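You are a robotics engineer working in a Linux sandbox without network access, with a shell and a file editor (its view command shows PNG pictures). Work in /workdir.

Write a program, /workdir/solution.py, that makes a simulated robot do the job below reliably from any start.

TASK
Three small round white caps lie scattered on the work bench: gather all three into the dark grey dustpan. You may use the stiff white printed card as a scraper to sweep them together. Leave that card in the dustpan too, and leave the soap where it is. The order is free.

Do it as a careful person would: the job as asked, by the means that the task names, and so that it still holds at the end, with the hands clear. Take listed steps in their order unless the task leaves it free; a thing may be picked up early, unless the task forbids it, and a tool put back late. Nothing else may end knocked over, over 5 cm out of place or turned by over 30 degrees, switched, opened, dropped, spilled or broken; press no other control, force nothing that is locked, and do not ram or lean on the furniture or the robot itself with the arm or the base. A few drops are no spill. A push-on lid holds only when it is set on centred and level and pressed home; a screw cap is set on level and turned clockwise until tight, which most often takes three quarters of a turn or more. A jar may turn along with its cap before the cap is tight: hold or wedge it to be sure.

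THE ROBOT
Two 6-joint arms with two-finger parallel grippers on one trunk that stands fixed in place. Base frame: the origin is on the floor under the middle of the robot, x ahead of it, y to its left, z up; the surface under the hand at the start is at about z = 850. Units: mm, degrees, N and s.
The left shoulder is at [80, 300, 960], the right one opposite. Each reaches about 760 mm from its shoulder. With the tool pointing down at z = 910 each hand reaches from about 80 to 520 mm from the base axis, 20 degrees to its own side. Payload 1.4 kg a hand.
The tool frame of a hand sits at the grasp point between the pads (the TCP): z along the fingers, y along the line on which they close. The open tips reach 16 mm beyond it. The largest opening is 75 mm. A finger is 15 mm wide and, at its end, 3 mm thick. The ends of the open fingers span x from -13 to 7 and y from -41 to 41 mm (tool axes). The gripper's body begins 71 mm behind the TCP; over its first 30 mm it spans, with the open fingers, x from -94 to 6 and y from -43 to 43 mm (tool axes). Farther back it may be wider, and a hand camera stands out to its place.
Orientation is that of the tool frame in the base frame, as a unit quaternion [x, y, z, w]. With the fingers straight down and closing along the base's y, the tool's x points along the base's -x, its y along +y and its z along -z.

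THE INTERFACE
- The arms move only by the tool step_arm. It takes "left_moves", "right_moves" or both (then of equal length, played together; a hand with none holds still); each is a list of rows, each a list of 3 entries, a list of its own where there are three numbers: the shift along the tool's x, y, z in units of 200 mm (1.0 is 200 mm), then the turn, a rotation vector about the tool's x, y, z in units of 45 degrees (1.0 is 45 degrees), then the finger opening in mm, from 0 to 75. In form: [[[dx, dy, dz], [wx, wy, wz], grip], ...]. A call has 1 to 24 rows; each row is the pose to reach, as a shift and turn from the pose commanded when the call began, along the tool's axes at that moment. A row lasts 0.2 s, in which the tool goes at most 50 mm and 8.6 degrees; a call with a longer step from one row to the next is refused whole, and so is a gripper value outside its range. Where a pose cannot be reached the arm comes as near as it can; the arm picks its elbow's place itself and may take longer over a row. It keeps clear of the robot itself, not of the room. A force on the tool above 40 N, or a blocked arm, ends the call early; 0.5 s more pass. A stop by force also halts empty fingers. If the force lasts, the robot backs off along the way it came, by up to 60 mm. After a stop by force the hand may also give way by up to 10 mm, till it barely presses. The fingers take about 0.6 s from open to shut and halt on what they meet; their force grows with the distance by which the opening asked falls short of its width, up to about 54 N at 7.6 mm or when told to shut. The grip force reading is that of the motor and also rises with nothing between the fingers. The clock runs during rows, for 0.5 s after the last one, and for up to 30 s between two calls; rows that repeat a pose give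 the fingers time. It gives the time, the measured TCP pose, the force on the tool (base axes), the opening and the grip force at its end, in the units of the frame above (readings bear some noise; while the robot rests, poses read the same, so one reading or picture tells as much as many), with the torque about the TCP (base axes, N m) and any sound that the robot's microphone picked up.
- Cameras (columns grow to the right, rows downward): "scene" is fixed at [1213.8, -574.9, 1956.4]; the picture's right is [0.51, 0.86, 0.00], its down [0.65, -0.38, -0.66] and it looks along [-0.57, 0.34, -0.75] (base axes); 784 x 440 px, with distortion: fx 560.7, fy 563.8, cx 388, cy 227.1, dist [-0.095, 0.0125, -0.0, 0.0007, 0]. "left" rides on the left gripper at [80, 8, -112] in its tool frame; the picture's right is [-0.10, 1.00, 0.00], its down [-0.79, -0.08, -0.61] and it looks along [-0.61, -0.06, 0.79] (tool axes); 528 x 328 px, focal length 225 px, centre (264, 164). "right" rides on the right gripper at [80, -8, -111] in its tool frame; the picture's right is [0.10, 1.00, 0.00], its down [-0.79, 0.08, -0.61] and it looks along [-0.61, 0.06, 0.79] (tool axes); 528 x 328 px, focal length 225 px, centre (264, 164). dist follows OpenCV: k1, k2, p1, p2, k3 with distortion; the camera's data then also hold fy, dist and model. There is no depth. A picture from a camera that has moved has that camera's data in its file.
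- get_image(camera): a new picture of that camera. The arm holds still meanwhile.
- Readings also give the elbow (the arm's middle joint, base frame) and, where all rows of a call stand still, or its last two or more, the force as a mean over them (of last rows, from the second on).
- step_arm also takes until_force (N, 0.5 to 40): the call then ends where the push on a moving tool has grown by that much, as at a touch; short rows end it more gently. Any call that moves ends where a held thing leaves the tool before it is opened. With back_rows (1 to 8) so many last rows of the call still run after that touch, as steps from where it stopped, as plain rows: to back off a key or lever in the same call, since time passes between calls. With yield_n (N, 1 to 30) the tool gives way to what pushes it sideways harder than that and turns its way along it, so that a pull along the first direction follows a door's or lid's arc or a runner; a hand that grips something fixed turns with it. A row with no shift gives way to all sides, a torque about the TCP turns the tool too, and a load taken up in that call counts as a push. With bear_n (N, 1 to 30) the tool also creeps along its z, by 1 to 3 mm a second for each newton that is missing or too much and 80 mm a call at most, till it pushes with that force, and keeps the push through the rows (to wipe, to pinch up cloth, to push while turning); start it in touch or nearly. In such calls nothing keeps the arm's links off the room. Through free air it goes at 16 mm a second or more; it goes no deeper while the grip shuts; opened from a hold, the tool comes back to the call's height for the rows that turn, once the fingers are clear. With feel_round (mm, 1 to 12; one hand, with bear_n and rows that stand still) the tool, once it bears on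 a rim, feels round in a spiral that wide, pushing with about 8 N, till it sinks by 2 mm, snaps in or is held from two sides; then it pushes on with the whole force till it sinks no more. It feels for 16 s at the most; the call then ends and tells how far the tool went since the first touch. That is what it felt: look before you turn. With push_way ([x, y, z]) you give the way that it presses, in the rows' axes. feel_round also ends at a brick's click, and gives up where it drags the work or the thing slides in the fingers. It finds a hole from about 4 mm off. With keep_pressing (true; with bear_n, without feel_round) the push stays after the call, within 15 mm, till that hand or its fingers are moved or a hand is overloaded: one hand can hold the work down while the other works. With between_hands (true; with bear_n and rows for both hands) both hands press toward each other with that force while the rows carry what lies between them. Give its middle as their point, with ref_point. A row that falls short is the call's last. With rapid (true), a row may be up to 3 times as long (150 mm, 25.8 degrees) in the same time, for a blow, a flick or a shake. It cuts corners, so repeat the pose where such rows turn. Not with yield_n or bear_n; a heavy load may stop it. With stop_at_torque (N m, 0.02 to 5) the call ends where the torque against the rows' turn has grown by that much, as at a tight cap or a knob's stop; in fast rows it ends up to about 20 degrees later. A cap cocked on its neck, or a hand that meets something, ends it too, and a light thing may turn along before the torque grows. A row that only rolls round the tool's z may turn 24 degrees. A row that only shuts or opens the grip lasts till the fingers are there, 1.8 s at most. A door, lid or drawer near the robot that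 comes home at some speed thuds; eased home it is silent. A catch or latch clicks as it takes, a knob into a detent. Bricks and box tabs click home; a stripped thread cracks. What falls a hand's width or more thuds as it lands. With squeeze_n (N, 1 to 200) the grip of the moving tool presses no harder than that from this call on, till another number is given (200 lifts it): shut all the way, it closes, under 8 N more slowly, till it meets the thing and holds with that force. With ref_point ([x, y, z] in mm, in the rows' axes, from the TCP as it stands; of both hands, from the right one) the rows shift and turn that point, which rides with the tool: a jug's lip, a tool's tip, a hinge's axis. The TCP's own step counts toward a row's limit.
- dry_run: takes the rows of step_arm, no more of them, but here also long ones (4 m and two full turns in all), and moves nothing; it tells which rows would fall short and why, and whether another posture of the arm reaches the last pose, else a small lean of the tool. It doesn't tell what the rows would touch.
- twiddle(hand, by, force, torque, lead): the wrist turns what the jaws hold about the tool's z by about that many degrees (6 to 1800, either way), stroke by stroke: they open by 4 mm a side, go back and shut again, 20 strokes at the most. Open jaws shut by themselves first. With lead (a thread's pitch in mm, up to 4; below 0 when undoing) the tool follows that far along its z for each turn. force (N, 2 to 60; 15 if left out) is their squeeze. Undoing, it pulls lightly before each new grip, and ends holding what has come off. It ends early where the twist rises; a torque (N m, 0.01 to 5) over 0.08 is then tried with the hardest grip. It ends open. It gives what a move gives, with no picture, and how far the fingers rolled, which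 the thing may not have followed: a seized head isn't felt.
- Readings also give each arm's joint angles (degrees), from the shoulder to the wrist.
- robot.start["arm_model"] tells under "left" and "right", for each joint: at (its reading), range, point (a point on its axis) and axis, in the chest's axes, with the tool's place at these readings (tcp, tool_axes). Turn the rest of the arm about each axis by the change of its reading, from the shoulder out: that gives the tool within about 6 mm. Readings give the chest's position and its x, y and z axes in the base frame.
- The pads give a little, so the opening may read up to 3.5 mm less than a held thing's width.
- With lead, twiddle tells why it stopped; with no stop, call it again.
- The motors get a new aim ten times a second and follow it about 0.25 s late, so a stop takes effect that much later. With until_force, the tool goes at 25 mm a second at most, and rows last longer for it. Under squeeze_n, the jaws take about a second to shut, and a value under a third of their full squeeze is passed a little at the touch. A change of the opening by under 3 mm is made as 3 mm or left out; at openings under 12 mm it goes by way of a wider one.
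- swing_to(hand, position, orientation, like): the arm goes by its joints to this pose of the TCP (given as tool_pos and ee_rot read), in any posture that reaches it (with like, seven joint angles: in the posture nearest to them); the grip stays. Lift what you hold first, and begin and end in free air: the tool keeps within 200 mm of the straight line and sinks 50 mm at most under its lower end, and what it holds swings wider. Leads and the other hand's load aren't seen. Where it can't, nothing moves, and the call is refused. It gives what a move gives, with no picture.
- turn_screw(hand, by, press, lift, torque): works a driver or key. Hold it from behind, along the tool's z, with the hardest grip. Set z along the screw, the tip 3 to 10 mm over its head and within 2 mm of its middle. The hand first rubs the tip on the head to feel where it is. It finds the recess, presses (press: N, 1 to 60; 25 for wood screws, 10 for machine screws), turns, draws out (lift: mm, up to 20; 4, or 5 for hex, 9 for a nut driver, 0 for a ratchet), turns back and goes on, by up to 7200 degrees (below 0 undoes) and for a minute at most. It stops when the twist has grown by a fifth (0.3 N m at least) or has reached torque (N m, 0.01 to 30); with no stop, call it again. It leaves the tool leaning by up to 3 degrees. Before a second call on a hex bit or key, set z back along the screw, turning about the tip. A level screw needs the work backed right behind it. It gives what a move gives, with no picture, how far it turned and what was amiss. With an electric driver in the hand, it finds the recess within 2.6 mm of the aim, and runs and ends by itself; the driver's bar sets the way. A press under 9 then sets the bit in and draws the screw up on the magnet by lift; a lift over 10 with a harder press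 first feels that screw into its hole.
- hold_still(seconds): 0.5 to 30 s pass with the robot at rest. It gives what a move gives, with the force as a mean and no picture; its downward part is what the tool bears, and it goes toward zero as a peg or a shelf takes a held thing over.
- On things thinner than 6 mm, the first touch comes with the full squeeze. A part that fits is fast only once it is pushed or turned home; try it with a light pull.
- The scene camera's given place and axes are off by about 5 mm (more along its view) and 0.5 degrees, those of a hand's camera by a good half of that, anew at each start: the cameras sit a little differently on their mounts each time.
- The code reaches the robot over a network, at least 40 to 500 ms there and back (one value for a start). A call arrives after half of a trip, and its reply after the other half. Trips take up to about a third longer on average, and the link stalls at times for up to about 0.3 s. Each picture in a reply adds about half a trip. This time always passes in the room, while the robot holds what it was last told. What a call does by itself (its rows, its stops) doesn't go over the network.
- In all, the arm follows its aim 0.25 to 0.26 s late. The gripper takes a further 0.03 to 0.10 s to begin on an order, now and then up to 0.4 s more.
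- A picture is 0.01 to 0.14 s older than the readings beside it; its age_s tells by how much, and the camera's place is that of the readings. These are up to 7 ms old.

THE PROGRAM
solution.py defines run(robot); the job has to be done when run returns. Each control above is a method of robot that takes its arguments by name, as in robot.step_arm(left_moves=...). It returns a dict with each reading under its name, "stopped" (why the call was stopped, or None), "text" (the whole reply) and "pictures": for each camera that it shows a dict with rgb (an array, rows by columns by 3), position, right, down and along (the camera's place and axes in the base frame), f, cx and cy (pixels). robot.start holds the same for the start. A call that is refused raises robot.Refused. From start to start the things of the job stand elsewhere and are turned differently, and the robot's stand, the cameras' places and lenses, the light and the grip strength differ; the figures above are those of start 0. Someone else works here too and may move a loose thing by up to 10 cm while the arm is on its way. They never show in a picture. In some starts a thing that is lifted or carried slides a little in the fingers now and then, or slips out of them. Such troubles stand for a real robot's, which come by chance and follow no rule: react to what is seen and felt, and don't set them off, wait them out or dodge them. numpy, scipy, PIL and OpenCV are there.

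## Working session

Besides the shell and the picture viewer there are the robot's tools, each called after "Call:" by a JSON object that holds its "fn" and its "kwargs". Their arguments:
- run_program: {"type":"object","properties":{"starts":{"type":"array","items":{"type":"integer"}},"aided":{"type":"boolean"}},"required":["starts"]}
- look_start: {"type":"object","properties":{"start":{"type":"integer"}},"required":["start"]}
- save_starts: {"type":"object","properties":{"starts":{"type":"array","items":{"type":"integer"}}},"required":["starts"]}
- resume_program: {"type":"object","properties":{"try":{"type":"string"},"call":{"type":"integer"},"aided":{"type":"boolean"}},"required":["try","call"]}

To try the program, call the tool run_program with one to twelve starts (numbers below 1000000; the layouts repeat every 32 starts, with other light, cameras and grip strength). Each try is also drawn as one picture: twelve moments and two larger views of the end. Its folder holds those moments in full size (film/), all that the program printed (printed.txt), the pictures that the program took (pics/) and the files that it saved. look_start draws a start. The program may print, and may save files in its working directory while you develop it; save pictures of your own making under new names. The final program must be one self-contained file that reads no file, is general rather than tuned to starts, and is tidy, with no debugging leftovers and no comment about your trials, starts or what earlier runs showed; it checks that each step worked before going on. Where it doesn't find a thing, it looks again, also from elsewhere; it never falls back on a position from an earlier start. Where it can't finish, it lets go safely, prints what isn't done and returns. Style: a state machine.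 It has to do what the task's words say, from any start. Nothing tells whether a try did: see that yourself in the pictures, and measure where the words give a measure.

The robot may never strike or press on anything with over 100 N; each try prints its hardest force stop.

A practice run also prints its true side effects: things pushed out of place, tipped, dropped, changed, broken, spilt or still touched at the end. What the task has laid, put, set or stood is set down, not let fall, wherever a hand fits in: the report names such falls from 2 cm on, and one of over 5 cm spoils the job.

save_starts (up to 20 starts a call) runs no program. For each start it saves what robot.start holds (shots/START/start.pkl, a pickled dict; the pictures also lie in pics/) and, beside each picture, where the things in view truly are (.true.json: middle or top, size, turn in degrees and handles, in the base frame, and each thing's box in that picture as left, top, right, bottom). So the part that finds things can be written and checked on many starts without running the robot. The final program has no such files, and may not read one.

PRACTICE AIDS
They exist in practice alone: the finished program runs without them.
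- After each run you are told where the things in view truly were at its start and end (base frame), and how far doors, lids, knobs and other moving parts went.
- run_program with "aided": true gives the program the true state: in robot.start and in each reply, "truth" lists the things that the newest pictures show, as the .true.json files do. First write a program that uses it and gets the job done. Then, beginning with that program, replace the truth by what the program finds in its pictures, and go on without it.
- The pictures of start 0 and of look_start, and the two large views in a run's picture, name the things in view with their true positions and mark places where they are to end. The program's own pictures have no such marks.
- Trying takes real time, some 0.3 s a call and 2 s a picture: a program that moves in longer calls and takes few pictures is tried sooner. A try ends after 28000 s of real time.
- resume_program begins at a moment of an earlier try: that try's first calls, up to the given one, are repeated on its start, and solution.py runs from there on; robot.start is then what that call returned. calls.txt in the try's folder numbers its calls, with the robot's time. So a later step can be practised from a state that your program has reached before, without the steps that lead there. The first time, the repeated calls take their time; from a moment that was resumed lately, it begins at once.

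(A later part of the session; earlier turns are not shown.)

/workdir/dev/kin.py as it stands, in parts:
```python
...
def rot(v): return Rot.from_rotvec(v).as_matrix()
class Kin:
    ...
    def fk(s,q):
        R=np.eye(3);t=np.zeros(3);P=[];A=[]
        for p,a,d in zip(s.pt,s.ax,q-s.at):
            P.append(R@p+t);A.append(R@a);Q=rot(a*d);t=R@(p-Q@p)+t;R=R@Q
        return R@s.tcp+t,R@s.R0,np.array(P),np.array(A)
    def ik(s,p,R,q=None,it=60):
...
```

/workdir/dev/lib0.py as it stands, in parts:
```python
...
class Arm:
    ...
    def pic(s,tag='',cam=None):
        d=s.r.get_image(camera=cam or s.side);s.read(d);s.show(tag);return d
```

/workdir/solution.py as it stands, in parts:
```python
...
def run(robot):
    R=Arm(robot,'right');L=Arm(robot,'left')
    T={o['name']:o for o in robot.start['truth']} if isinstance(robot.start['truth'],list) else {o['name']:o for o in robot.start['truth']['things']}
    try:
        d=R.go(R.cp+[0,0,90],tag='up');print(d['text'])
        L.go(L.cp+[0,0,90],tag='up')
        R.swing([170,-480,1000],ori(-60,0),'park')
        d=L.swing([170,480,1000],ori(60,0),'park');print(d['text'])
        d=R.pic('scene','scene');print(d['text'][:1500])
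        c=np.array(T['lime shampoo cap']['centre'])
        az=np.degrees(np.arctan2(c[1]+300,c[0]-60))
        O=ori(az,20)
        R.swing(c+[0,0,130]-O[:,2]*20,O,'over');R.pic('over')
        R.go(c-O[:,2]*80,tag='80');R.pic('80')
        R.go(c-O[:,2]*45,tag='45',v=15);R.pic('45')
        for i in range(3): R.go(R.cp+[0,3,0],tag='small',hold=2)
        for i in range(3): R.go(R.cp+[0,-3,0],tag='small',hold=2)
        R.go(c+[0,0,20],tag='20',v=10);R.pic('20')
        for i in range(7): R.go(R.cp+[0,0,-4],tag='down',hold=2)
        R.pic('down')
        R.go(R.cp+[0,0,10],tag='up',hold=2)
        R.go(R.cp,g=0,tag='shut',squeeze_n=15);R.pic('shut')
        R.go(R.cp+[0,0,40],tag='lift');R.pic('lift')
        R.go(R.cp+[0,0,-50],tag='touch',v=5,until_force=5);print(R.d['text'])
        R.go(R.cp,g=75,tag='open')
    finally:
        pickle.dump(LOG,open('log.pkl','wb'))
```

Call:
{"fn": "run_program", "kwargs": {"starts": [0], "aided": true}}

```text
start 0: the program crashed; ended at 7 s after 5 calls; force stops 0; side effects: none; picture: runs/003_start0/film.png
truly, at the start (base frame, mm): lime shampoo cap middle [410.0, 20.0, 860.0], turned 90.0 degrees; dustpan middle [474.0, -362.0, 882.0], turned 80.0 degrees; gummy bottle cap middle [560.0, 170.0, 860.0], turned 90.0 degrees; musk shampoo cap middle [430.0, 140.0, 860.0], turned 90.0 degrees; shelf care card middle [550.0, 30.0, 914.0], turned 90.0 degrees; shea soap box middle [550.0, 30.0, 882.0], turned 90.0 degrees; self-inking stamp middle [670.0, -470.0, 894.0], turned -90.0 degrees; stamp's sprung foot middle [670.0, -470.0, 869.0], slid to -0.0 (shut 0.0, open 12.0); dusty rose soap pack middle [730.0, 245.0, 879.0], turned 90.0 degrees; sticky herbal soap pack middle [730.0, -130.0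, 878.0], turned 90.0 degrees; dusty lemon soap pack middle [740.0, 130.0, 878.0], turned 90.0 degrees; dusty aqua soap pack middle [720.0, 0.0, 878.0], turned 90.0 degrees
truly, at the end (base frame, mm): lime shampoo cap middle [410.0, 20.0, 860.0], turned 90.0 degrees; dustpan middle [474.0, -362.0, 882.0], turned 80.0 degrees; gummy bottle cap middle [560.0, 170.0, 860.0], turned 90.0 degrees; musk shampoo cap middle [430.0, 140.0, 860.0], turned 90.0 degrees; shelf care card middle [550.0, 30.0, 914.0], turned 90.0 degrees
truly, parts that move: stamp's sprung foot slides from 0 (shut) to 12 (open) mm: -0 at the start, -0 to -0 on the way, -0 at the end
004, 1.0, 0.003, 0.001]
left_ft_force: [0.2, -0.1, -0.1]
left_torque: [0.01, -0.01, 0.01]
left_gripper_width: 75.0
left_gripper_force: 0.0
left_joint angles: [0.2, 26.4, 0.0, 91.5, 62.0, 90.4, -0.3]
left_elbow: [197.1, 299.9, 1195.9]
right_tool_pos: [397.5, -297.8, 968.9]
right_ee_rot: [-0.005, 1.0, 0.002, -0.006]
right_ft_force: [-1.1, 0.1, -2.6]
right_torque: [0.02, -0.06, 0.0]
right_gripper_width: 75.0
right_gripper_force: 0.2
right_joint angles: [0.3, 25.1, 0.0, 76.4, 79.1, 89.8, -0.3]
right_elbow: [192.0, -298.9, 1199.1]
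right joints allow a turn about the tool's z of: [120.0, -120.0]
chest position: [0.0, 0.1, 959.9]
chest axes: [[1.0, 0.0, 0.0], [0.0, 1.0, 0.0], [0.0, 0.0, 1.0]]
up left t 2.7 p [397.4 300.  977.5] err [-0.9 -0.4 -7.1] rerr [0.1 1.  0. ] F [3.3, -0.1, 0.5] w 75.0 0.1 stop None pics []
park right t 4.4 p [ 170.8 -482.8  999.5] err [ 0.8 -2.8 -0.5] rerr [-0.2  0.3  0.5] F [3.6, -4.6, 1.6] w 75.0 0.1 stop None pics []
park left t 6.0 p [170.7 480.5 995. ] err [ 0.7  0.5 -5. ] rerr [0.2 0.8 0.2] F [3.3, 2.4, -0.2] w 75.0 0.1 stop None pics []
time_s: 6.0
left_tool_pos: [170.7, 480.5, 995.0]
left_ee_rot: [-0.501, 0.865, 0.005, -0.005]
left_ft_force: [3.3, 2.4, -0.2]
left_torque: [0.1, -0.04, 0.07]
left_gripper_width: 75.0
left_gripper_force: 0.1
left_joint angles: [-58.2, -3.3, 0.0, 104.5, 79.0, 90.8, 2.0]
left_elbow: [61.9, 304.0, 1224.1]
right_tool_pos: [170.7, -482.5, 999.5]
right_ee_rot: [0.496, 0.868, -0.003, -0.002]
right_ft_force: [3.2, -2.7, 1.0]
right_torque: [-0.06, 0.04, 0.04]
right_gripper_width: 75.0
right_gripper_force: 0.1
right_joint angles: [-58.6, -3.1, 0.0, 103.2, 79.9, 90.4, 0.9]
right_elbow: [63.0, -304.8, 1223.9]
chest position: [0.0, 0.1, 959.9]
chest axes: [[1.0, 0.0001, 0.0], [-0.0001, 1.0, 0.0], [0.0, 0.0, 1.0]]
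Traceback (most recent call last):
  File "solution.py", line 42, in run
    d=R.pic('scene','scene');print(d['text'][:1500])
  File "solution.py", line 33, in pic
    d=s.r.get_image(camera=cam or s.side);s.read(d);s.show(tag);return d
                                          ~~~~~~^^^
  File "solution.py", line 13, in read
    s.d=d;s.p=np.array(d[s.side+'_tool_pos']);s.R=Rot.from_quat(d[s.side+'_ee_rot']).as_matrix()
                       ~^^^^^^^^^^^^^^^^^^^^
KeyError: 'right_tool_pos'
```

```bash
cd /workdir; sed -i "s/d=s.r.get_image(camera=cam or s.side);s.read(d);s.show(tag);return d/d=s.r.get_image(camera=cam or s.side);LOG.append((tag,s.side,{**s.d,**d},s.cp.copy(),s.cR.copy()));return d/" dev/lib0.py solution.py; sed -i "s/;print(d\['text'\])//; s/print(d\['text'\]\[:1500\])/print(d.keys(),d['text'][:300])/" solution.py; grep -n "print" solution.py
```

```text
3:np.set_printoptions(precision=1,suppress=True,linewidth=160)
16:        print(tag,s.side,'t',d['time_s'],'p',s.p,'err',s.p-s.cp,'rerr',np.degrees(Rot.from_matrix(s.R@s.cR.T).as_rotvec()),'F',d[s.side+'_ft_force'],'w',d[s.side+'_gripper_width'],d[s.side+'_gripper_force'],'stop',d['stopped'],'pics',list(d.get('pictures',{})))
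42:        d=R.pic('scene','scene');print(d.keys(),d['text'][:300])
57:        R.go(R.cp+[0,0,-50],tag='touch',v=5,until_force=5);print(R.d['text'])
```

Call:
{"fn": "run_program", "kwargs": {"starts": [0], "aided": true}}

```text
start 0: the program ran to its end; ended at 43 s after 34 calls; force stops 0; side effects: none; picture: runs/004_start0/film.png
truly, at the start (base frame, mm): lime shampoo cap middle [410.0, 20.0, 860.0], turned 90.0 degrees; dustpan middle [474.0, -362.0, 882.0], turned 80.0 degrees; gummy bottle cap middle [560.0, 170.0, 860.0], turned 90.0 degrees; musk shampoo cap middle [430.0, 140.0, 860.0], turned 90.0 degrees; shelf care card middle [550.0, 30.0, 914.0], turned 90.0 degrees; shea soap box middle [550.0, 30.0, 882.0], turned 90.0 degrees; self-inking stamp middle [670.0, -470.0, 894.0], turned -90.0 degrees; stamp's sprung foot middle [670.0, -470.0, 869.0], slid to -0.0 (shut 0.0, open 12.0); dusty rose soap pack middle [730.0, 245.0, 879.0], turned 90.0 degrees; sticky herbal soap pack middle [730.0, -130.0, 878.0], turned 90.0 degrees; dusty lemon soap pack middle [740.0, 130.0, 878.0], turned 90.0 degrees; dusty aqua soap pack middle [720.0, 0.0, 878.0], turned 90.0 degrees
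truly, at the end (base frame, mm): lime shampoo cap middle [407.0, 11.0, 860.0], turned 90.0 degrees; dustpan middle [474.0, -362.0, 882.0], turned 80.0 degrees; gummy bottle cap middle [560.0, 170.0, 860.0], turned 90.0 degrees; musk shampoo cap middle [430.0, 140.0, 860.0], turned 90.0 degrees; shelf care card middle [550.0, 30.0, 914.0], turned 90.0 degrees; shea soap box middle [550.0, 30.0, 882.0], turned 90.0 degrees; dusty aqua soap pack middle [720.0, 0.0, 878.0], turned 90.0 degrees; dusty lemon soap pack middle [740.0, 130.0, 878.0], turned 90.0 degrees; sticky herbal soap pack middle [730.0, -130.0, 878.0], turned 90.0 degrees; dusty rose soap pack middle [730.0, 245.0, 879.0], turned 90.0 degrees
truly, parts that move: stamp's sprung foot slides from 0 (shut) to 12 (open) mm: -0 at the start, -0 to -0 on the way, -0 at the end
 p [409.9  21.9 877.6] err [-0.1  1.9  5.6] rerr [ 0.3 -0.3 -0. ] F [-0.6, 0.0, 0.8] w 75.0 0.0 stop None pics []
down right t 27.1 p [410.3  22.4 874.5] err [0.3 2.4 6.5] rerr [ 0.5 -0.5  0. ] F [0.8, 1.5, 1.2] w 75.0 0.0 stop None pics []
down right t 28.6 p [410.3  22.3 872.5] err [0.3 2.3 8.5] rerr [ 0.5 -0.5  0. ] F [1.7, 1.3, 3.3] w 75.0 0.0 stop None pics []
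down right t 30.0 p [410.3  22.4 872.2] err [ 0.3  2.4 12.2] rerr [ 0.6 -0.4  0. ] F [0.9, 1.7, 4.6] w 74.9 0.0 stop None pics []
down right t 31.4 p [410.2  22.5 872. ] err [ 0.2  2.5 16. ] rerr [ 0.6 -0.4  0. ] F [3.0, 2.8, 6.9] w 74.9 0.0 stop None pics []
down right t 32.8 p [410.   22.2 871.7] err [ 0.   2.2 19.7] rerr [ 0.8 -0.7  0. ] F [1.8, 0.8, 7.6] w 74.9 0.0 stop None pics []
up right t 34.6 p [410.   22.  872.2] err [ 0.   2.  10.2] rerr [ 0.9 -0.7  0.1] F [-3.0, -0.8, 2.7] w 75.0 0.0 stop None pics []
shut right t 38.4 p [410.   22.3 871.7] err [0.  2.3 9.7] rerr [ 1.1 -0.5 -0. ] F [-0.5, -0.4, 2.6] w 31.9 10.3 stop None pics []
lift right t 40.1 p [406.   18.2 891.8] err [ -4.   -1.8 -10.2] rerr [-0.5  1.2  0.1] F [-4.1, -1.8, -2.8] w 31.9 10.2 stop None pics []
touch right t 41.8 p [407.4  19.5 892.5] err [-2.6 -0.5 40.5] rerr [-0.3  0.6  0. ] F [0.8, -0.6, -0.8] w 31.9 10.2 stop stopped in row 2 (right hand): the force on the tool changed by as much as was asked; the commanded pose now lies on the row's line, as far along as the tool got pics []
time_s: 41.8
left_tool_pos: [169.4, 480.1, 998.7]
left_ee_rot: [-0.5, 0.866, 0.004, -0.005]
left_ft_force: [0.2, 1.0, -0.8]
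left_torque: [-0.03, 0.03, 0.0]
left_gripper_width: 75.0
left_gripper_force: 0.1
left_joint angles: [-58.5, -3.4, 0.0, 103.7, 80.0, 90.7, 1.5]
left_elbow: [62.0, 304.0, 1224.2]
right_tool_pos: [407.4, 19.5, 892.5]
right_ee_rot: [-0.357, 0.919, 0.062, 0.156]
right_ft_force: [0.8, -0.6, -0.8]
right_torque: [0.0, 0.04, -0.03]
right_gripper_width: 31.9
right_gripper_force: 10.2
right_joint angles: [42.6, 38.4, 0.0, 73.0, 49.3, 89.9, 0.2]
right_elbow: [195.0, -176.1, 1167.1]
right joints allow a turn about the tool's z of: [120.0, -120.0]
chest position: [0.0, 0.1, 959.9]
chest axes: [[1.0, 0.0, 0.0], [0.0, 1.0, 0.0], [0.0, 0.0, 1.0]]
stopped in row 2 (right hand): the force on the tool changed by as much as was asked; the commanded pose now lies on the row's line, as far along as the tool got
open right t 43.0 p [408.9  20.3 892.5] err [-1.1  0.3 40.5] rerr [-0.1  0.3 -0.1] F [3.5, 3.0, 1.3] w 74.6 0.1 stop None pics []
```

```bash
cd /workdir; ls runs/004_start0 runs/004_start0/pics runs/004_start0/film; head -24 runs/004_start0/printed.txt | cut -c1-200; cat runs/004_start0/calls.txt | head -8
cat > dev/mont.py <<'E'
import sys
from PIL import Image
def mont(files,out,cols=3,scale=1):
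    ims=[Image.open(f).convert('RGB') if isinstance(f,str) else Image.fromarray(f) for f in files]
    w=int(max(i.width for i in ims)*scale);h=int(max(i.height for i in ims)*scale)
    W=Image.new('RGB',(w*cols,h*((len(ims)+cols-1)//cols)))
    for k,i in enumerate(ims): W.paste(i.resize((int(i.width*scale),int(i.height*scale)),Image.LANCZOS),(w*(k%cols),h*(k//cols)))
    W.save(out)
if __name__=='__main__': mont(sys.argv[4:],sys.argv[1],int(sys.argv[2]),float(sys.argv[3]))
E
python3 dev/mont.py m0.png 3 1 runs/004_start0/pics/*right.png
```

```text
runs/004_start0:
calls.txt
film
film.png
log.pkl
pics
printed.txt
solution.py

runs/004_start0/film:
00_0s.png
01_6s.png
02_6s.png
03_6s.png
04_12s.png
05_18s.png
06_18s.png
07_24s.png
08_30s.png
09_38s.png
10_38s.png
11_43s.png

runs/004_start0/pics:
000_left.json
000_left.png
000_right.json
000_right.png
000_scene.json
000_scene.png
006_scene.json
006_scene.png
008_right.json
008_right.png
010_right.json
010_right.png
013_right.json
013_right.png
022_right.json
022_right.png
032_right.json
032_right.png
036_right.json
036_right.png
038_right.json
038_right.png
up right t 1.3 p [ 397.5 -297.8  968.9] err [-1.1  0.6 -5.6] rerr [-0.   0.9  0.1] F [-1.1, 0.1, -2.6] w 75.0 0.2 stop None pics []
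up left t 2.7 p [397.4 300.  977.5] err [-0.9 -0.4 -7.1] rerr [0.1 1.  0. ] F [3.3, -0.1, 0.5] w 75.0 0.1 stop None pics []
park right t 4.4 p [ 170.8 -482.8  999.5] err [ 0.8 -2.8 -0.5] rerr [-0.2  0.3  0.5] F [3.6, -4.6, 1.6] w 75.0 0.1 stop None pics []
park left t 6.0 p [170.7 480.5 995. ] err [ 0.7  0.5 -5. ] rerr [0.2 0.8 0.2] F [3.3, 2.4, -0.2] w 75.0 0.1 stop None pics []
dict_keys(['stopped', 'text', 'taken', 'truth', 'pictures']) taken
over right t 8.6 p [ 403.7   16.8 1013.2] err [-1.3  1.4  4.4] rerr [ 0.6 -0.4 -0.2] F [-2.8, -2.2, -2.3] w 75.0 0.1 stop None pics []
80 right t 10.4 p [388.3   4.2 930.2] err [-1.5  2.7 -5. ] rerr [-0.3  0.6 -0.1] F [5.8, 6.2, 1.6] w 75.0 0.1 stop None pics []
45 right t 12.3 p [396.6  11.5 907.3] err [-2.   1.9  5. ] rerr [ 0.5 -0.2  0. ] F [-1.0, 0.4, 1.7] w 75.0 0.0 stop None pics []
small right t 14.1 p [396.2  12.3 904. ] err [-2.4 -0.3  1.7] rerr [0.1 0.1 0.1] F [-4.2, -3.4, -1.1] w 75.0 0.0 stop None pics []
small right t 15.5 p [398.   15.1 904. ] err [-0.6 -0.5  1.7] rerr [ 0.3 -0.2  0.2] F [-2.6, -3.5, -0.6] w 75.0 0.1 stop None pics []
small right t 16.9 p [399.1  17.4 905. ] err [ 0.5 -1.2  2.7] rerr [ 0.3 -0.3  0.2] F [-3.1, -3.9, -0.8] w 75.0 0.0 stop None pics []
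small right t 18.3 p [399.6  16.7 905.1] err [1.  1.1 2.8] rerr [ 0.4 -0.3  0.1] F [1.7, 1.6, 0.5] w 75.0 0.0 stop None pics []
small right t 19.7 p [398.4  14.2 901.8] err [-0.2  1.6 -0.5] rerr [-0.1  0.2 -0. ] F [1.8, 1.1, 0.6] w 75.0 0.1 stop None pics []
small right t 21.1 p [396.1  11.3 898.2] err [-2.5  1.7 -4.1] rerr [-0.5  0.7  0. ] F [3.2, 4.0, 1.3] w 75.0 0.1 stop None pics []
20 right t 22.5 p [405.5  18.5 881.2] err [-4.5 -1.5  1.2] rerr [-0.4  0.4 -0.1] F [-4.1, -2.6, -0.7] w 75.0 0.1 stop None pics []
down right t 24.4 p [408.   20.  879.8] err [-2.   0.   3.8] rerr [ 0. -0. -0.] F [-3.9, -1.7, 0.4] w 75.0 0.0 stop None pics []
down right t 25.7 p [409.9  21.9 877.6] err [-0.1  1.9  5.6] rerr [ 0.3 -0.3 -0. ] F [-0.6, 0.0, 0.8] w 75.0 0.0 stop None pics []
down right t 27.1 p [410.3  22.4 874.5] err [0.3 2.4 6.5] rerr [ 0.5 -0.5  0. ] F [0.8, 1.5, 1.2] w 75.0 0.0 stop None pics []
down right t 28.6 p [410.3  22.3 872.5] err [0.3 2.3 8.5] rerr [ 0.5 -0.5  0. ] F [1.7, 1.3, 3.3] w 75.0 0.0 stop None pics []
down right t 30.0 p [410.3  22.4 872.2] err [ 0.3  2.4 12.2] rerr [ 0.6 -0.4  0. ] F [0.9, 1.7, 4.6] w 74.9 0.0 stop None pics []
down right t 31.4 p [410.2  22.5 872. ] err [ 0.2  2.5 16. ] rerr [ 0.6 -0.4  0. ] F [3.0, 2.8, 6.9] w 74.9 0.0 stop None pics []
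down right t 32.8 p [410.   22.2 871.7] err [ 0.   2.2 19.7] rerr [ 0.8 -0.7  0. ] F [1.8, 0.8, 7.6] w 74.9 0.0 stop None pics []
up right t 34.6 p [410.   22.  872.2] err [ 0.   2.  10.2] rerr [ 0.9 -0.7  0.1] F [-3.0, -0.8, 2.7] w 75.0 0.0 stop None pics []
shut right t 38.4 p [410.   22.3 871.7] err [0.  2.3 9.7] rerr [ 1.1 -0.5 -0. ] F [-0.5, -0.4, 2.6] w 31.9 10.3 stop None pics []
1 1.3 s step_arm
2 2.7 s step_arm
3 4.4 s swing_to
4 6.0 s swing_to
5 6.3 s get_image
6 8.6 s swing_to
7 8.9 s get_image
8 10.4 s step_arm
```

View /workdir/m0.png

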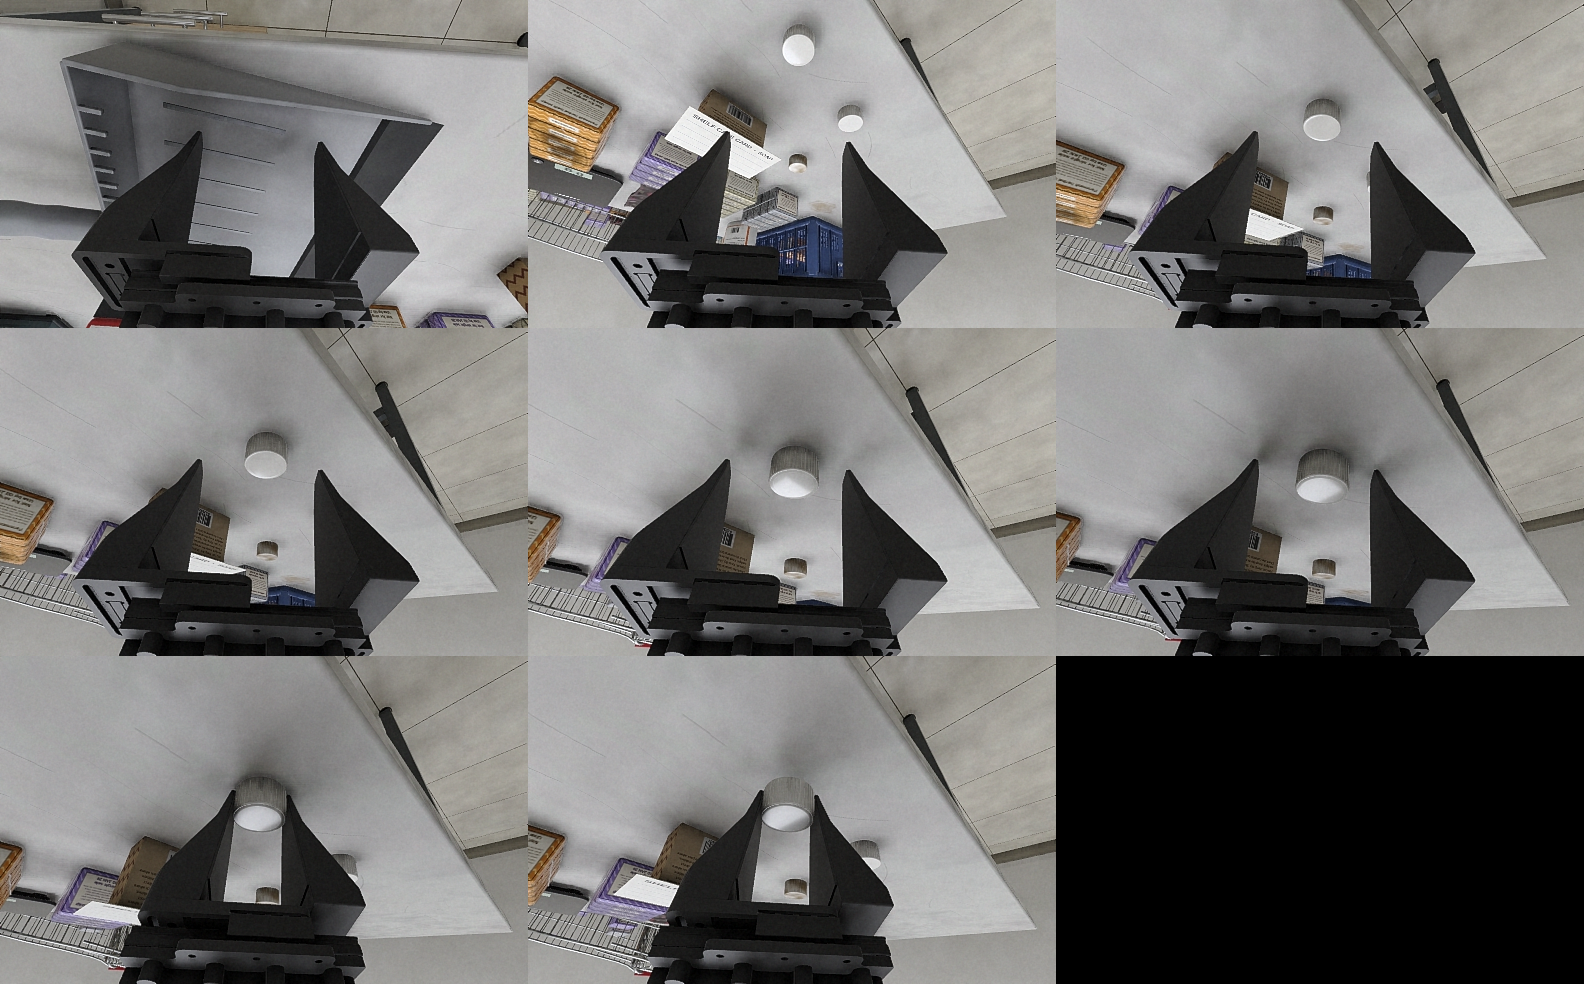

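View /workdir/runs/004_start0/film.png

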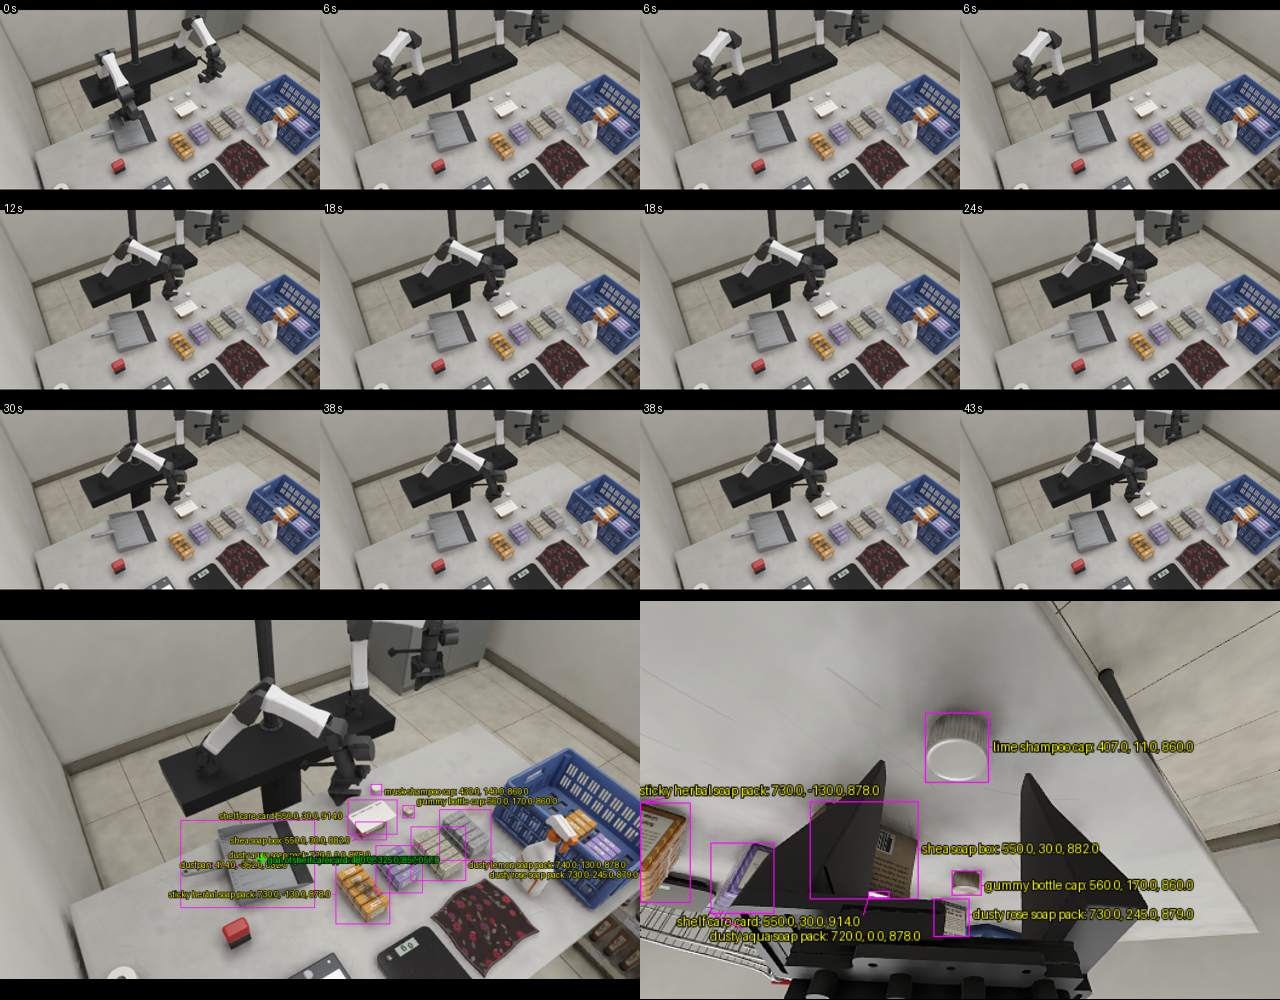

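```bash
cd /workdir/dev; cat > truecam.py <<'E'
import numpy as np,pickle,json,sys
from scipy.optimize import least_squares
from kin import *
np.set_printoptions(precision=1,suppress=True,linewidth=160)
def pts(o):
    c=np.array(o['centre']);s=np.array(o['size'])/2
    if 'cap' in o['name']:
        a=np.linspace(0,2*np.pi,48);P=np.array([[s[0]*np.cos(t),s[0]*np.sin(t),z] for t in a for z in(-s[2],s[2])])
    else: P=np.array([[x,y,z] for x in(-1,1) for y in(-1,1) for z in(-1,1)])*s
    return P@rot([0,0,np.radians(o['yaw'])]).T+c
def truecam(pic,truth,tcp):
    C=np.array([pic['right'],pic['down'],pic['along']]).T;p=np.array(pic['position'])
    ob=[(pts(o),np.array(o['box'],float),1 if ('cap' in o['name'] or 'card' in o['name'] or 'shea' in o['name']) else .3) for o in truth if 'size' in o and 'box' in o and o['tilt']==0 and ('cap' in o['name'] or 'soap' in o['name'] or 'card' in o['name'])]
    def res(x):
        Q=rot(x[3:]/200);pp=tcp+Q@(p-tcp)+x[:3];r=[]
        for P,b,w in ob:
            X=(P-pp)@(Q@C)
            if X[:,2].min()<20:continue
            uv=X[:,:2]/X[:,2:]*pic['f']+[pic['cx'],pic['cy']]
            e=np.r_[uv.min(0),uv.max(0)]-b;ok=np.array([b[0]>1,b[1]>1,b[2]<526,b[3]<326])
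            r+=list(w*e*ok)
        return np.r_[r,x*.01]
    s=least_squares(res,np.zeros(6),loss='soft_l1')
    return s.x[:3],np.degrees(s.x[3:]/200),np.sqrt(np.mean(s.fun**2)),len(ob)
if __name__=='__main__':
    LOG=pickle.load(open(sys.argv[1]+'/log.pkl','rb'));st=pickle.load(open('../shots/0/start.pkl','rb'))
    K={s:Kin(st,s) for s in('left','right')}
    for tag,side,d,cp,cR in LOG:
        q=np.radians(d[side+'_joint angles'])[K[side].use]
        if side in d.get('pictures',{}):
            print(tag,side,'   true-read',*truecam(d['pictures'][side],d['truth'] if isinstance(d['truth'],list) else d['truth']['things'],np.array(d[side+'_tool_pos'])))
        elif len(sys.argv)>2:
            qc,_=K[side].ik(cp,cR,q);qr,_=K[side].ik(np.array(d[side+'_tool_pos']),Rot.from_quat(d[side+'_ee_rot']).as_matrix(),q)
            print(tag,side,'q',np.degrees(q),'lag',np.array2string(np.degrees(qr-qc),precision=2),'fkerr',K[side].fk(q)[0]-d[side+'_tool_pos'])
E
python3 truecam.py ../runs/004_start0 1; python3 -c "
import pickle
L=pickle.load(open('../runs/004_start0/log.pkl','rb'));print(L[6][2]['truth'][:2])"
```

```text
up right q [ 0.3 25.1 76.4 79.1 89.8 -0.3] lag [ 0.1   0.6   0.58 -0.26  0.   -0.01] fkerr [0.1 0.  0.2]
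up left q [ 0.2 25.5 74.  81.4 90.4 -0.3] lag [ 0.11  0.68  0.82 -0.47  0.11  0.11] fkerr [ 0.1  0.3 -0.1]
park right q [-58.6  -3.1 103.1  79.8  90.4   0.9] lag [ 0.14  0.54 -0.4  -0.2   0.36 -0.37] fkerr [ 0.5 -0.3  0.2]
park left q [-58.2  -3.3 104.5  79.   90.8   2. ] lag [ 0.55  0.32  0.88 -0.96  0.78  0.71] fkerr [ 0.4  0.2 -0.4]
scene right q [-58.6  -3.1 103.1  79.8  90.4   0.9] lag [ 0.14  0.54 -0.4  -0.2   0.36 -0.37] fkerr [ 0.5 -0.3  0.2]
over right q [42.6 39.5 43.5 76.4 89.9  0.3] lag [ 0.19 -0.55 -0.   -0.13 -0.01  0.45] fkerr [-0.2 -0.1 -0.6]
over right    true-read [0. 0. 0.] [0. 0. 0.] 0.0 0
80 right q [42.7 31.5 75.4 53.8 89.9  0.4] lag [ 0.33  0.92 -0.39  0.13 -0.03  0.42] fkerr [ 0.4 -0.  -0.3]
80 right    true-read [0. 0. 0.] [0. 0. 0.] 0.0 0
45 right q [42.7 33.5 77.6 48.5 89.9  0.3] lag [ 0.28 -0.68  0.01  0.19 -0.1   0.3 ] fkerr [-0.  -0.1 -0. ]
45 right    true-read [0. 0. 0.] [0. 0. 0.] 0.0 0
small right q [42.8 34.1 77.4 48.5 90.   0.4] lag [ 0.12 -0.49  0.37  0.16 -0.13  0.08] fkerr [ 0.3 -0.2 -0.3]
small right q [43.  34.6 76.6 48.5 90.   0.4] lag [-0.04 -0.56  0.56 -0.31 -0.19 -0.22] fkerr [-0.2  0.4 -0.1]
small right q [43.1 35.  75.7 48.8 90.1  0.5] lag [-0.18 -0.62  0.45 -0.25 -0.2  -0.36] fkerr [0.2 0.3 0.2]
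small right q [43.  35.  75.7 48.8 90.1  0.5] lag [-0.02 -0.17 -0.3   0.03 -0.12 -0.1 ] fkerr [0.3 0.5 0.1]
small right q [42.9 35.  76.4 48.8 90.1  0.5] lag [ 0.13  0.41 -0.58  0.35 -0.04  0.18] fkerr [-0.4  0.1 -0.2]
small right q [42.8 35.  77.2 48.7 90.1  0.3] lag [ 0.35  0.78 -0.43  0.47  0.02  0.32] fkerr [ 0.  -0.  -0.5]
20 right q [42.7 38.2 75.9 46.4 90.1  0.3] lag [ 0.25 -0.6   0.64  0.46  0.13  0.32] fkerr [ 0.1  0.4 -0.3]
20 right    true-read [0. 0. 0.] [0. 0. 0.] 0.0 0
down right q [42.6 38.4 76.  45.6 90.1  0.2] lag [ 0.16 -0.55  0.04  0.49  0.05  0.2 ] fkerr [ 0.1 -0.  -0.4]
down right q [42.6 38.7 76.  44.9 90.1  0.2] lag [ 0.18 -0.35 -0.65  0.61  0.08  0.21] fkerr [ 0.1 -0.2 -0.1]
down right q [42.6 38.8 76.5 44.  90.1  0.2] lag [ 0.19 -0.52 -0.53  0.4   0.05  0.18] fkerr [0.5 0.  0.4]
down right q [42.6 38.8 77.  43.4 90.   0.2] lag [ 0.18 -0.66 -0.77  0.77  0.05  0.17] fkerr [0.2 0.3 0.3]
down right q [42.6 38.8 77.1 43.4 90.   0.2] lag [ 0.15 -0.89 -1.23  1.43 -0.07  0.16] fkerr [-0.1 -0.1  0.1]
down right q [42.6 38.9 77.1 43.3 90.   0.2] lag [ 0.17 -1.13 -1.72  2.16 -0.06  0.18] fkerr [ 0.2 -0.  -0.4]
down right q [42.6 38.5 77.9 42.6 90.   0.2] lag [ 0.16 -1.78 -1.43  2.16 -0.05  0.17] fkerr [-0.  -0.1 -0.5]
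down right    true-read [0. 0. 0.] [0. 0. 0.] 0.0 0
up right q [42.6 38.4 77.8 42.7 89.9  0.2] lag [ 0.11 -1.29 -0.03  0.21 -0.18  0.1 ] fkerr [-0.1  0.5  0.3]
shut right q [42.5 38.5 77.9 42.5 89.6  0.2] lag [ 0.03 -1.18 -0.09  0.2  -0.43  0.22] fkerr [ 0.   0.3 -0.4]
shut right    true-read [0. 0. 0.] [0. 0. 0.] 0.0 0
lift right q [42.5 38.3 73.1 49.6 89.6  0.1] lag [-0.    0.48  1.37 -0.67 -0.46  0.09] fkerr [-0.1  0.5  0.2]
lift right    true-read [0. 0. 0.] [0. 0. 0.] 0.0 0
touch right q [42.6 38.4 73.  49.3 89.9  0.2] lag [ 0.12 -1.88 -6.36  8.92 -0.12  0.11] fkerr [-0.3  0.4 -0.6]
open right q [42.5 38.3 73.1 48.8 89.9  0.2] lag [ 0.07 -1.84 -6.36  8.52 -0.1   0.17] fkerr [0.  0.1 0.1]
[{'name': 'lime shampoo cap', 'centre': [410.0, 20.0, 860.0], 'size': [33.0, 33.0, 20.0], 'yaw': 90.0, 'tilt': 0, 'foot_top_z': [850.0, 870.0]}, {'name': 'dustpan', 'centre': [474.0, -362.0, 882.0], 'size': [343.0, 245.0, 64.0], 'yaw': 80.0, 'tilt': 0, 'foot_top_z': [850.0, 914.0], 'handles': [[452.0, -479.0, 899.0]]}]
```

```bash
cd /workdir/dev; cat > crops.py <<'E'
import json,numpy as np,cv2
from PIL import Image
from mont import mont
ims=[]
for s in [0,3,6,7,8,10,14,17,21,22,25,29]:
    im=np.array(Image.open(f'../shots/{s}/pics/000_scene.png').convert('RGB'))
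    for o in json.load(open(f'../shots/{s}/pics/000_scene.true.json'))['things']:
        if 'cap' in o['name']:
            b=o['box'];cx,cy=(b[0]+b[2])//2,(b[1]+b[3])//2
            ims.append(cv2.resize(im[cy-16:cy+16,cx-16:cx+16],None,fx=4,fy=4,interpolation=cv2.INTER_CUBIC))
mont(ims,'../m0.png',9)
E
python3 crops.py
```

```text
(no output)
```

View /workdir/m0.png

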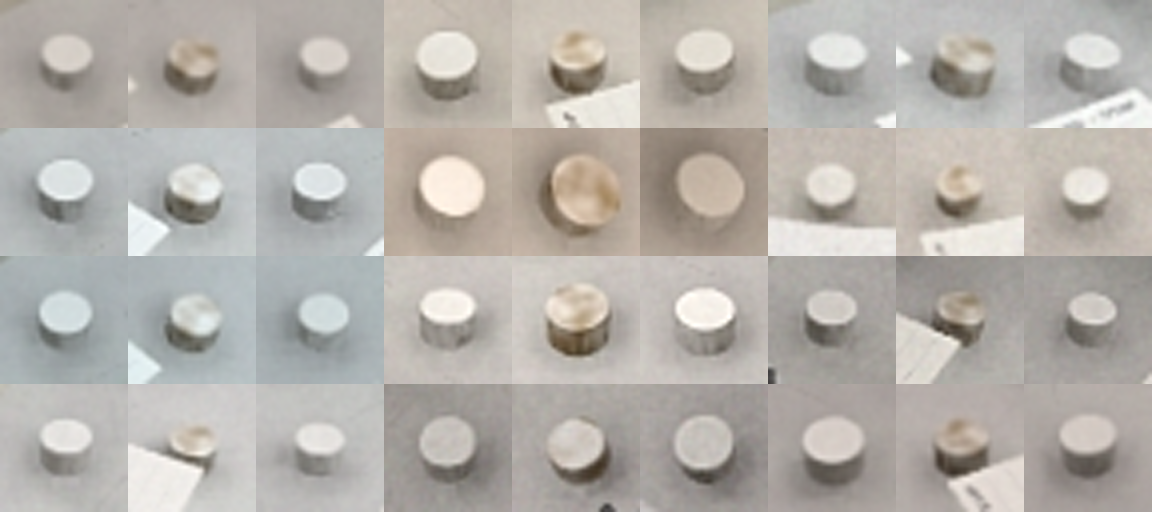

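```bash
cd /workdir/dev; cat > rect.py <<'E'
import json,numpy as np,cv2,pickle
from mont import mont
def proj(pic,P):
    X=(P-pic['position'])@np.array([pic['right'],pic['down'],pic['along']]).T
    x,y=X[...,0]/X[...,2],X[...,1]/X[...,2]
    if 'dist' in pic:
        k1,k2,p1,p2,k3=pic['dist'];r=x*x+y*y;g=1+r*(k1+r*(k2+r*k3))
        x,y=x*g+2*p1*x*y+p2*(r+2*x*x),y*g+p1*(r+2*y*y)+2*p2*x*y
    return np.stack([x*pic['f']+pic['cx'],y*pic.get('fy',pic['f'])+pic['cy']],-1)
if __name__=='__main__':
  ims=[]
  for s in [8,13,15,18,20,31]:
    pic=pickle.load(open(f'../shots/{s}/start.pkl','rb'))['pictures']['scene']
    o=[o for o in json.load(open(f'../shots/{s}/pics/000_scene.true.json'))['things'] if o['name']=='dustpan'][0]
    a=np.radians(o['yaw']);u,v=np.meshgrid(np.arange(-230,220,.85),np.arange(-170,170,.85))
    P=np.stack([o['centre'][0]+u*np.cos(a)-v*np.sin(a),o['centre'][1]+u*np.sin(a)+v*np.cos(a),u*0+851],-1)
    uv=proj(pic,P).astype('f4');im=cv2.remap(pic['rgb'],uv[...,0],uv[...,1],cv2.INTER_CUBIC)
    for uu in range(-200,201,50):
        for vv in range(-150,151,50): cv2.circle(im,(int((uu+230)/.85),int((vv+170)/.85)),1 if uu or vv else 3,(255,0,0),-1)
    ims.append(im)
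  mont(ims,'../m0.png',3)
E
python3 rect.py
```

```text
(no output)
```

View /workdir/m0.png

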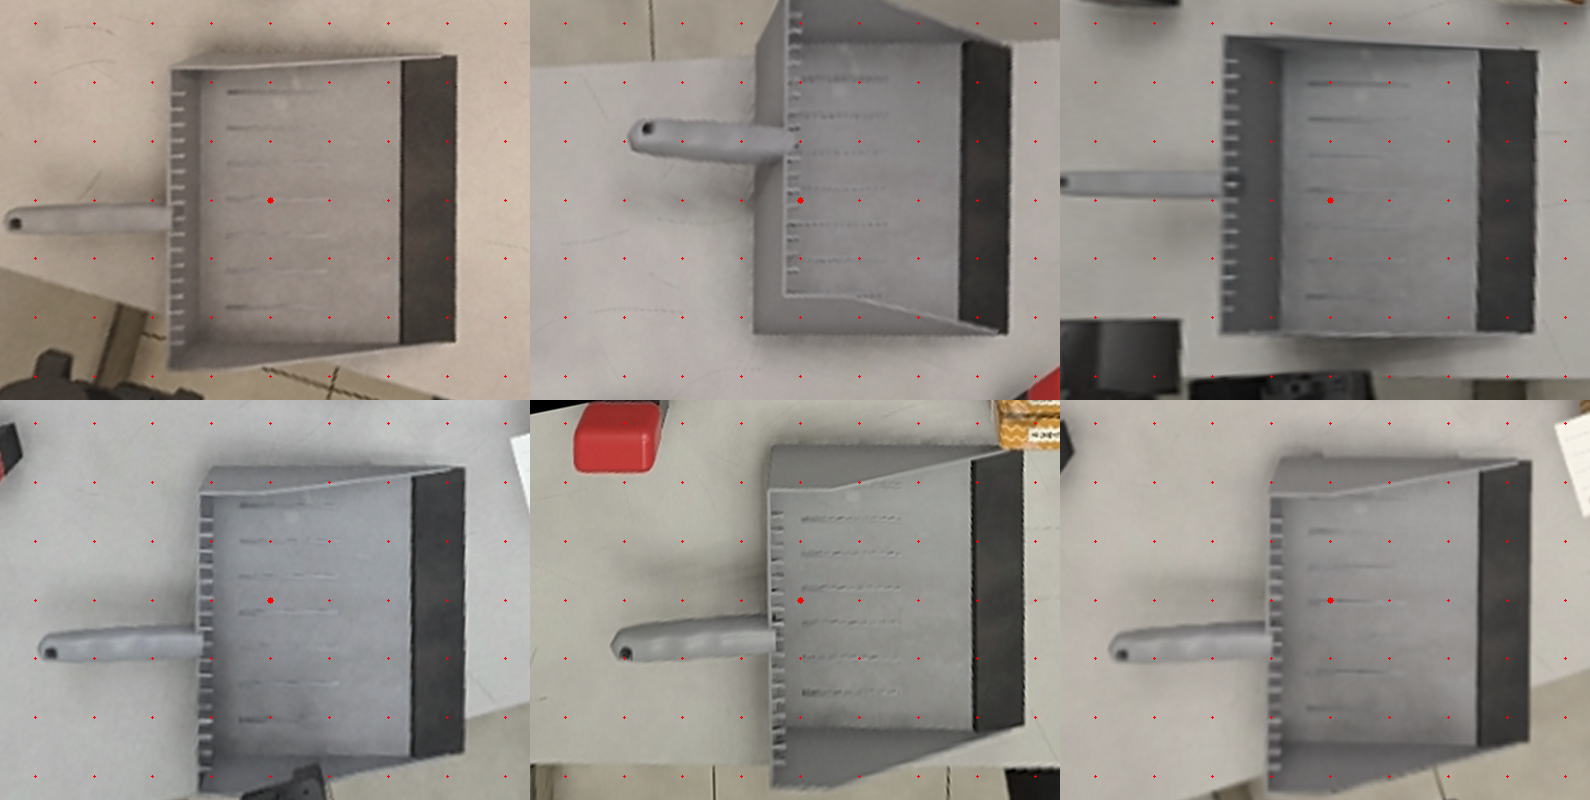

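```bash
cd /workdir/dev; python3 -c "
import cv2,numpy as np
from PIL import Image
from mont import mont
ims=[]
for f in ['032','036']:
    im=np.array(Image.open(f'../runs/004_start0/pics/{f}_right.png').convert('RGB'))
    im=(255*(im/255.)**.55).astype('u1')[110:328,60:440]
    im=cv2.resize(im,None,fx=3,fy=3,interpolation=cv2.INTER_CUBIC)
    for x in range(60,440,20):
        cv2.line(im,((x-60)*3+1,0),((x-60)*3+1,8),(255,0,0));cv2.putText(im,str(x),((x-60)*3-8,20),0,.35,(255,0,0))
        for y in range(120,328,20): cv2.circle(im,((x-60)*3+1,(y-110)*3+1),1,(255,0,0),-1)
    for y in range(120,328,20): cv2.putText(im,str(y),(4,(y-110)*3+4),0,.35,(255,0,0))
    ims.append(im)
mont(ims,'../m0.png',1)
"
```

```text
(no output)
```

View /workdir/m0.png

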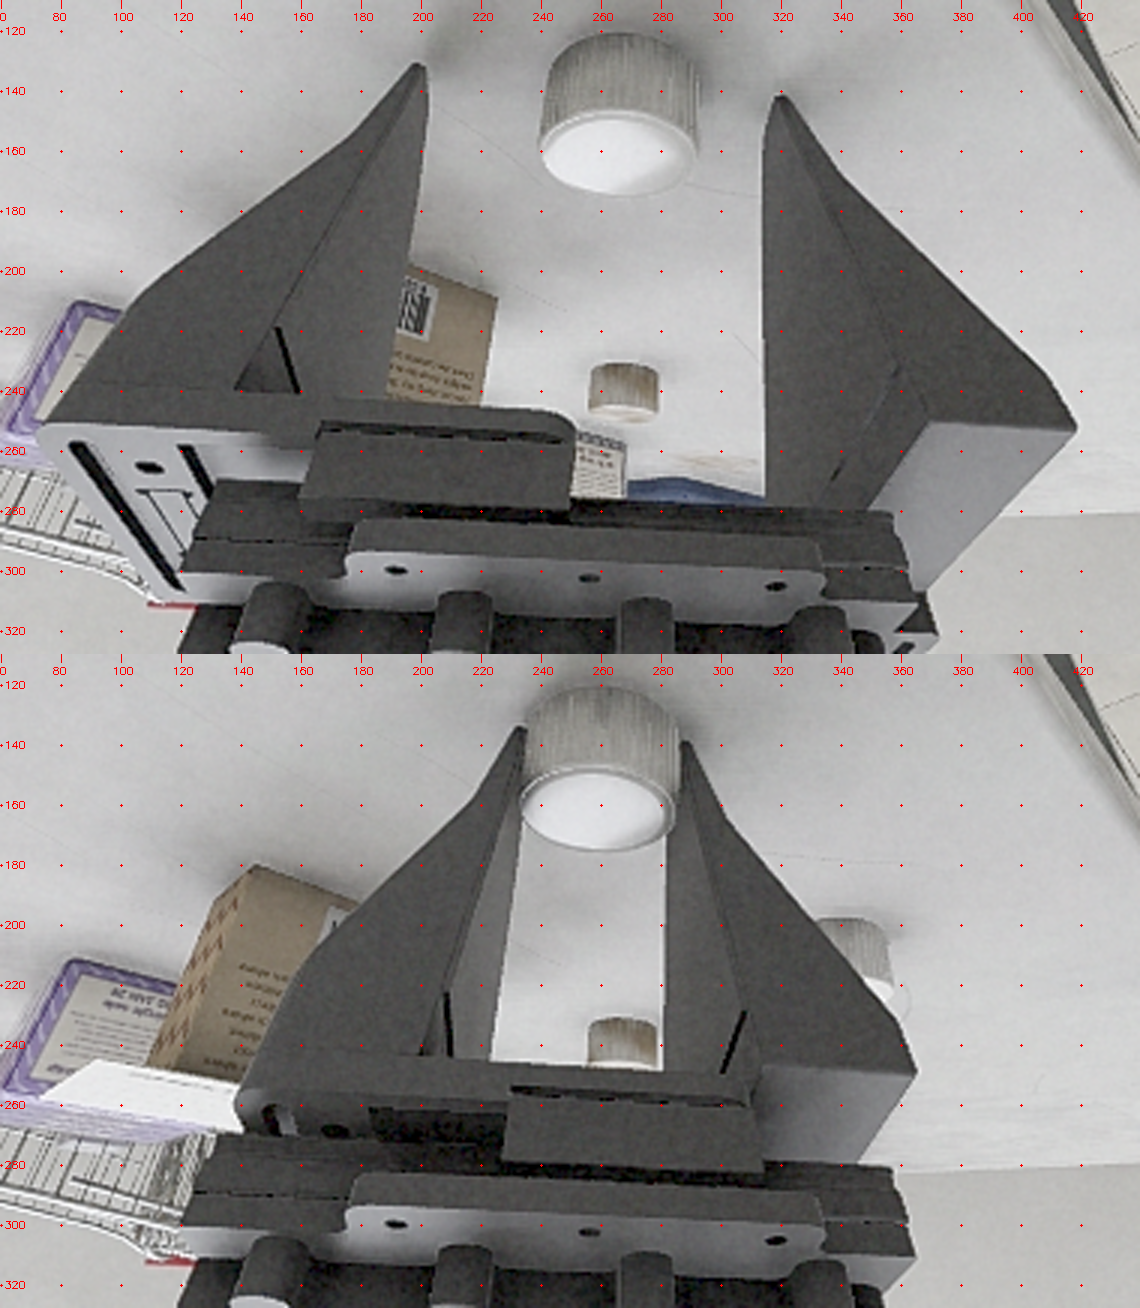

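```bash
cd /workdir/dev; python3 -c "
import pickle,numpy as np
from kin import *
np.set_printoptions(precision=1,suppress=True)
L=pickle.load(open('../runs/004_start0/log.pkl','rb'))
d=[l for l in L if 'right' in l[2].get('pictures',{})][0][2];pic=d['pictures']['right']
R=Rot.from_quat(d['right_ee_rot']).as_matrix();o=R.T@(pic['position']-d['right_tool_pos']);C=R.T@np.array([pic['right'],pic['down'],pic['along']]).T
print(o,(C*100))
ray=lambda u:C@np.array([(u[0]-264)/224.8,(u[1]-164)/224.8,1])
for a,b,s in [((199,131),(233,134),1),((177,155),(217,159),1),((105,209),(160,213),1),((72,252),(138,259),1),((320,142),(287,139),-1),((339,168),(301,165),-1),((409,237),(359,232),-1),((419,253),(365,249),-1),((370,250),(315,248),-1),((152,219),(208,223),1)]:
    t=np.linalg.lstsq(np.c_[ray(b),-ray(a)],[0,s*21.5,0],rcond=None)[0];print(a,o+ray(a)*t[1])
for u in [(202,140),(202,150),(199,180),(189,243),(180,165),(138,238)]:
    r=ray(u);print('inner L',u,o+r*(-37.5-o[1])/r[1])
for u in [(316,147),(314,160),(314,200),(315,275),(327,165),(358,232)]:
    r=ray(u);print('inner R',u,o+r*(37.5-o[1])/r[1])
"
```

```text
[  80.4   -7.7 -111.6] [[ 10.  -78.6 -61. ]
 [ 99.5   7.7   6.3]
 [ -0.3 -61.3  79. ]]
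(199, 131) [  5.7 -41.3  14. ]
(177, 155) [  5.4 -47.2 -12.5]
(105, 209) [  5.1 -63.8 -51.5]
(72, 252) [  6.  -63.8 -70.7]
(320, 142) [ 6.9 36.2 11.3]
(339, 168) [  6.5  42.  -14.2]
(409, 237) [  5.4  60.7 -56.5]
(419, 253) [  6.6  59.9 -64.4]
(370, 250) [  6.   40.7 -63.9]
(152, 219) [  6.2 -43.7 -55.8]
inner L (202, 140) [  5.2 -37.5   4.7]
inner L (202, 150) [ -0.8 -37.5   2.8]
inner L (199, 180) [-14.2 -37.5  -9.9]
inner L (189, 243) [-33.1 -37.5 -40.6]
inner L (180, 165) [ 17.5 -37.5 -35.4]
inner L (138, 238) [ 21.7 -37.5 -74.2]
inner R (316, 147) [-2.5 37.5 19.7]
inner R (314, 160) [-11.1  37.5  16. ]
inner R (314, 200) [-28.2  37.5  -6.5]
inner R (315, 275) [-54.3  37.5 -44.4]
inner R (327, 165) [ 3.2 37.5 -7.9]
inner R (358, 232) [  8.   37.5 -57.4]
```

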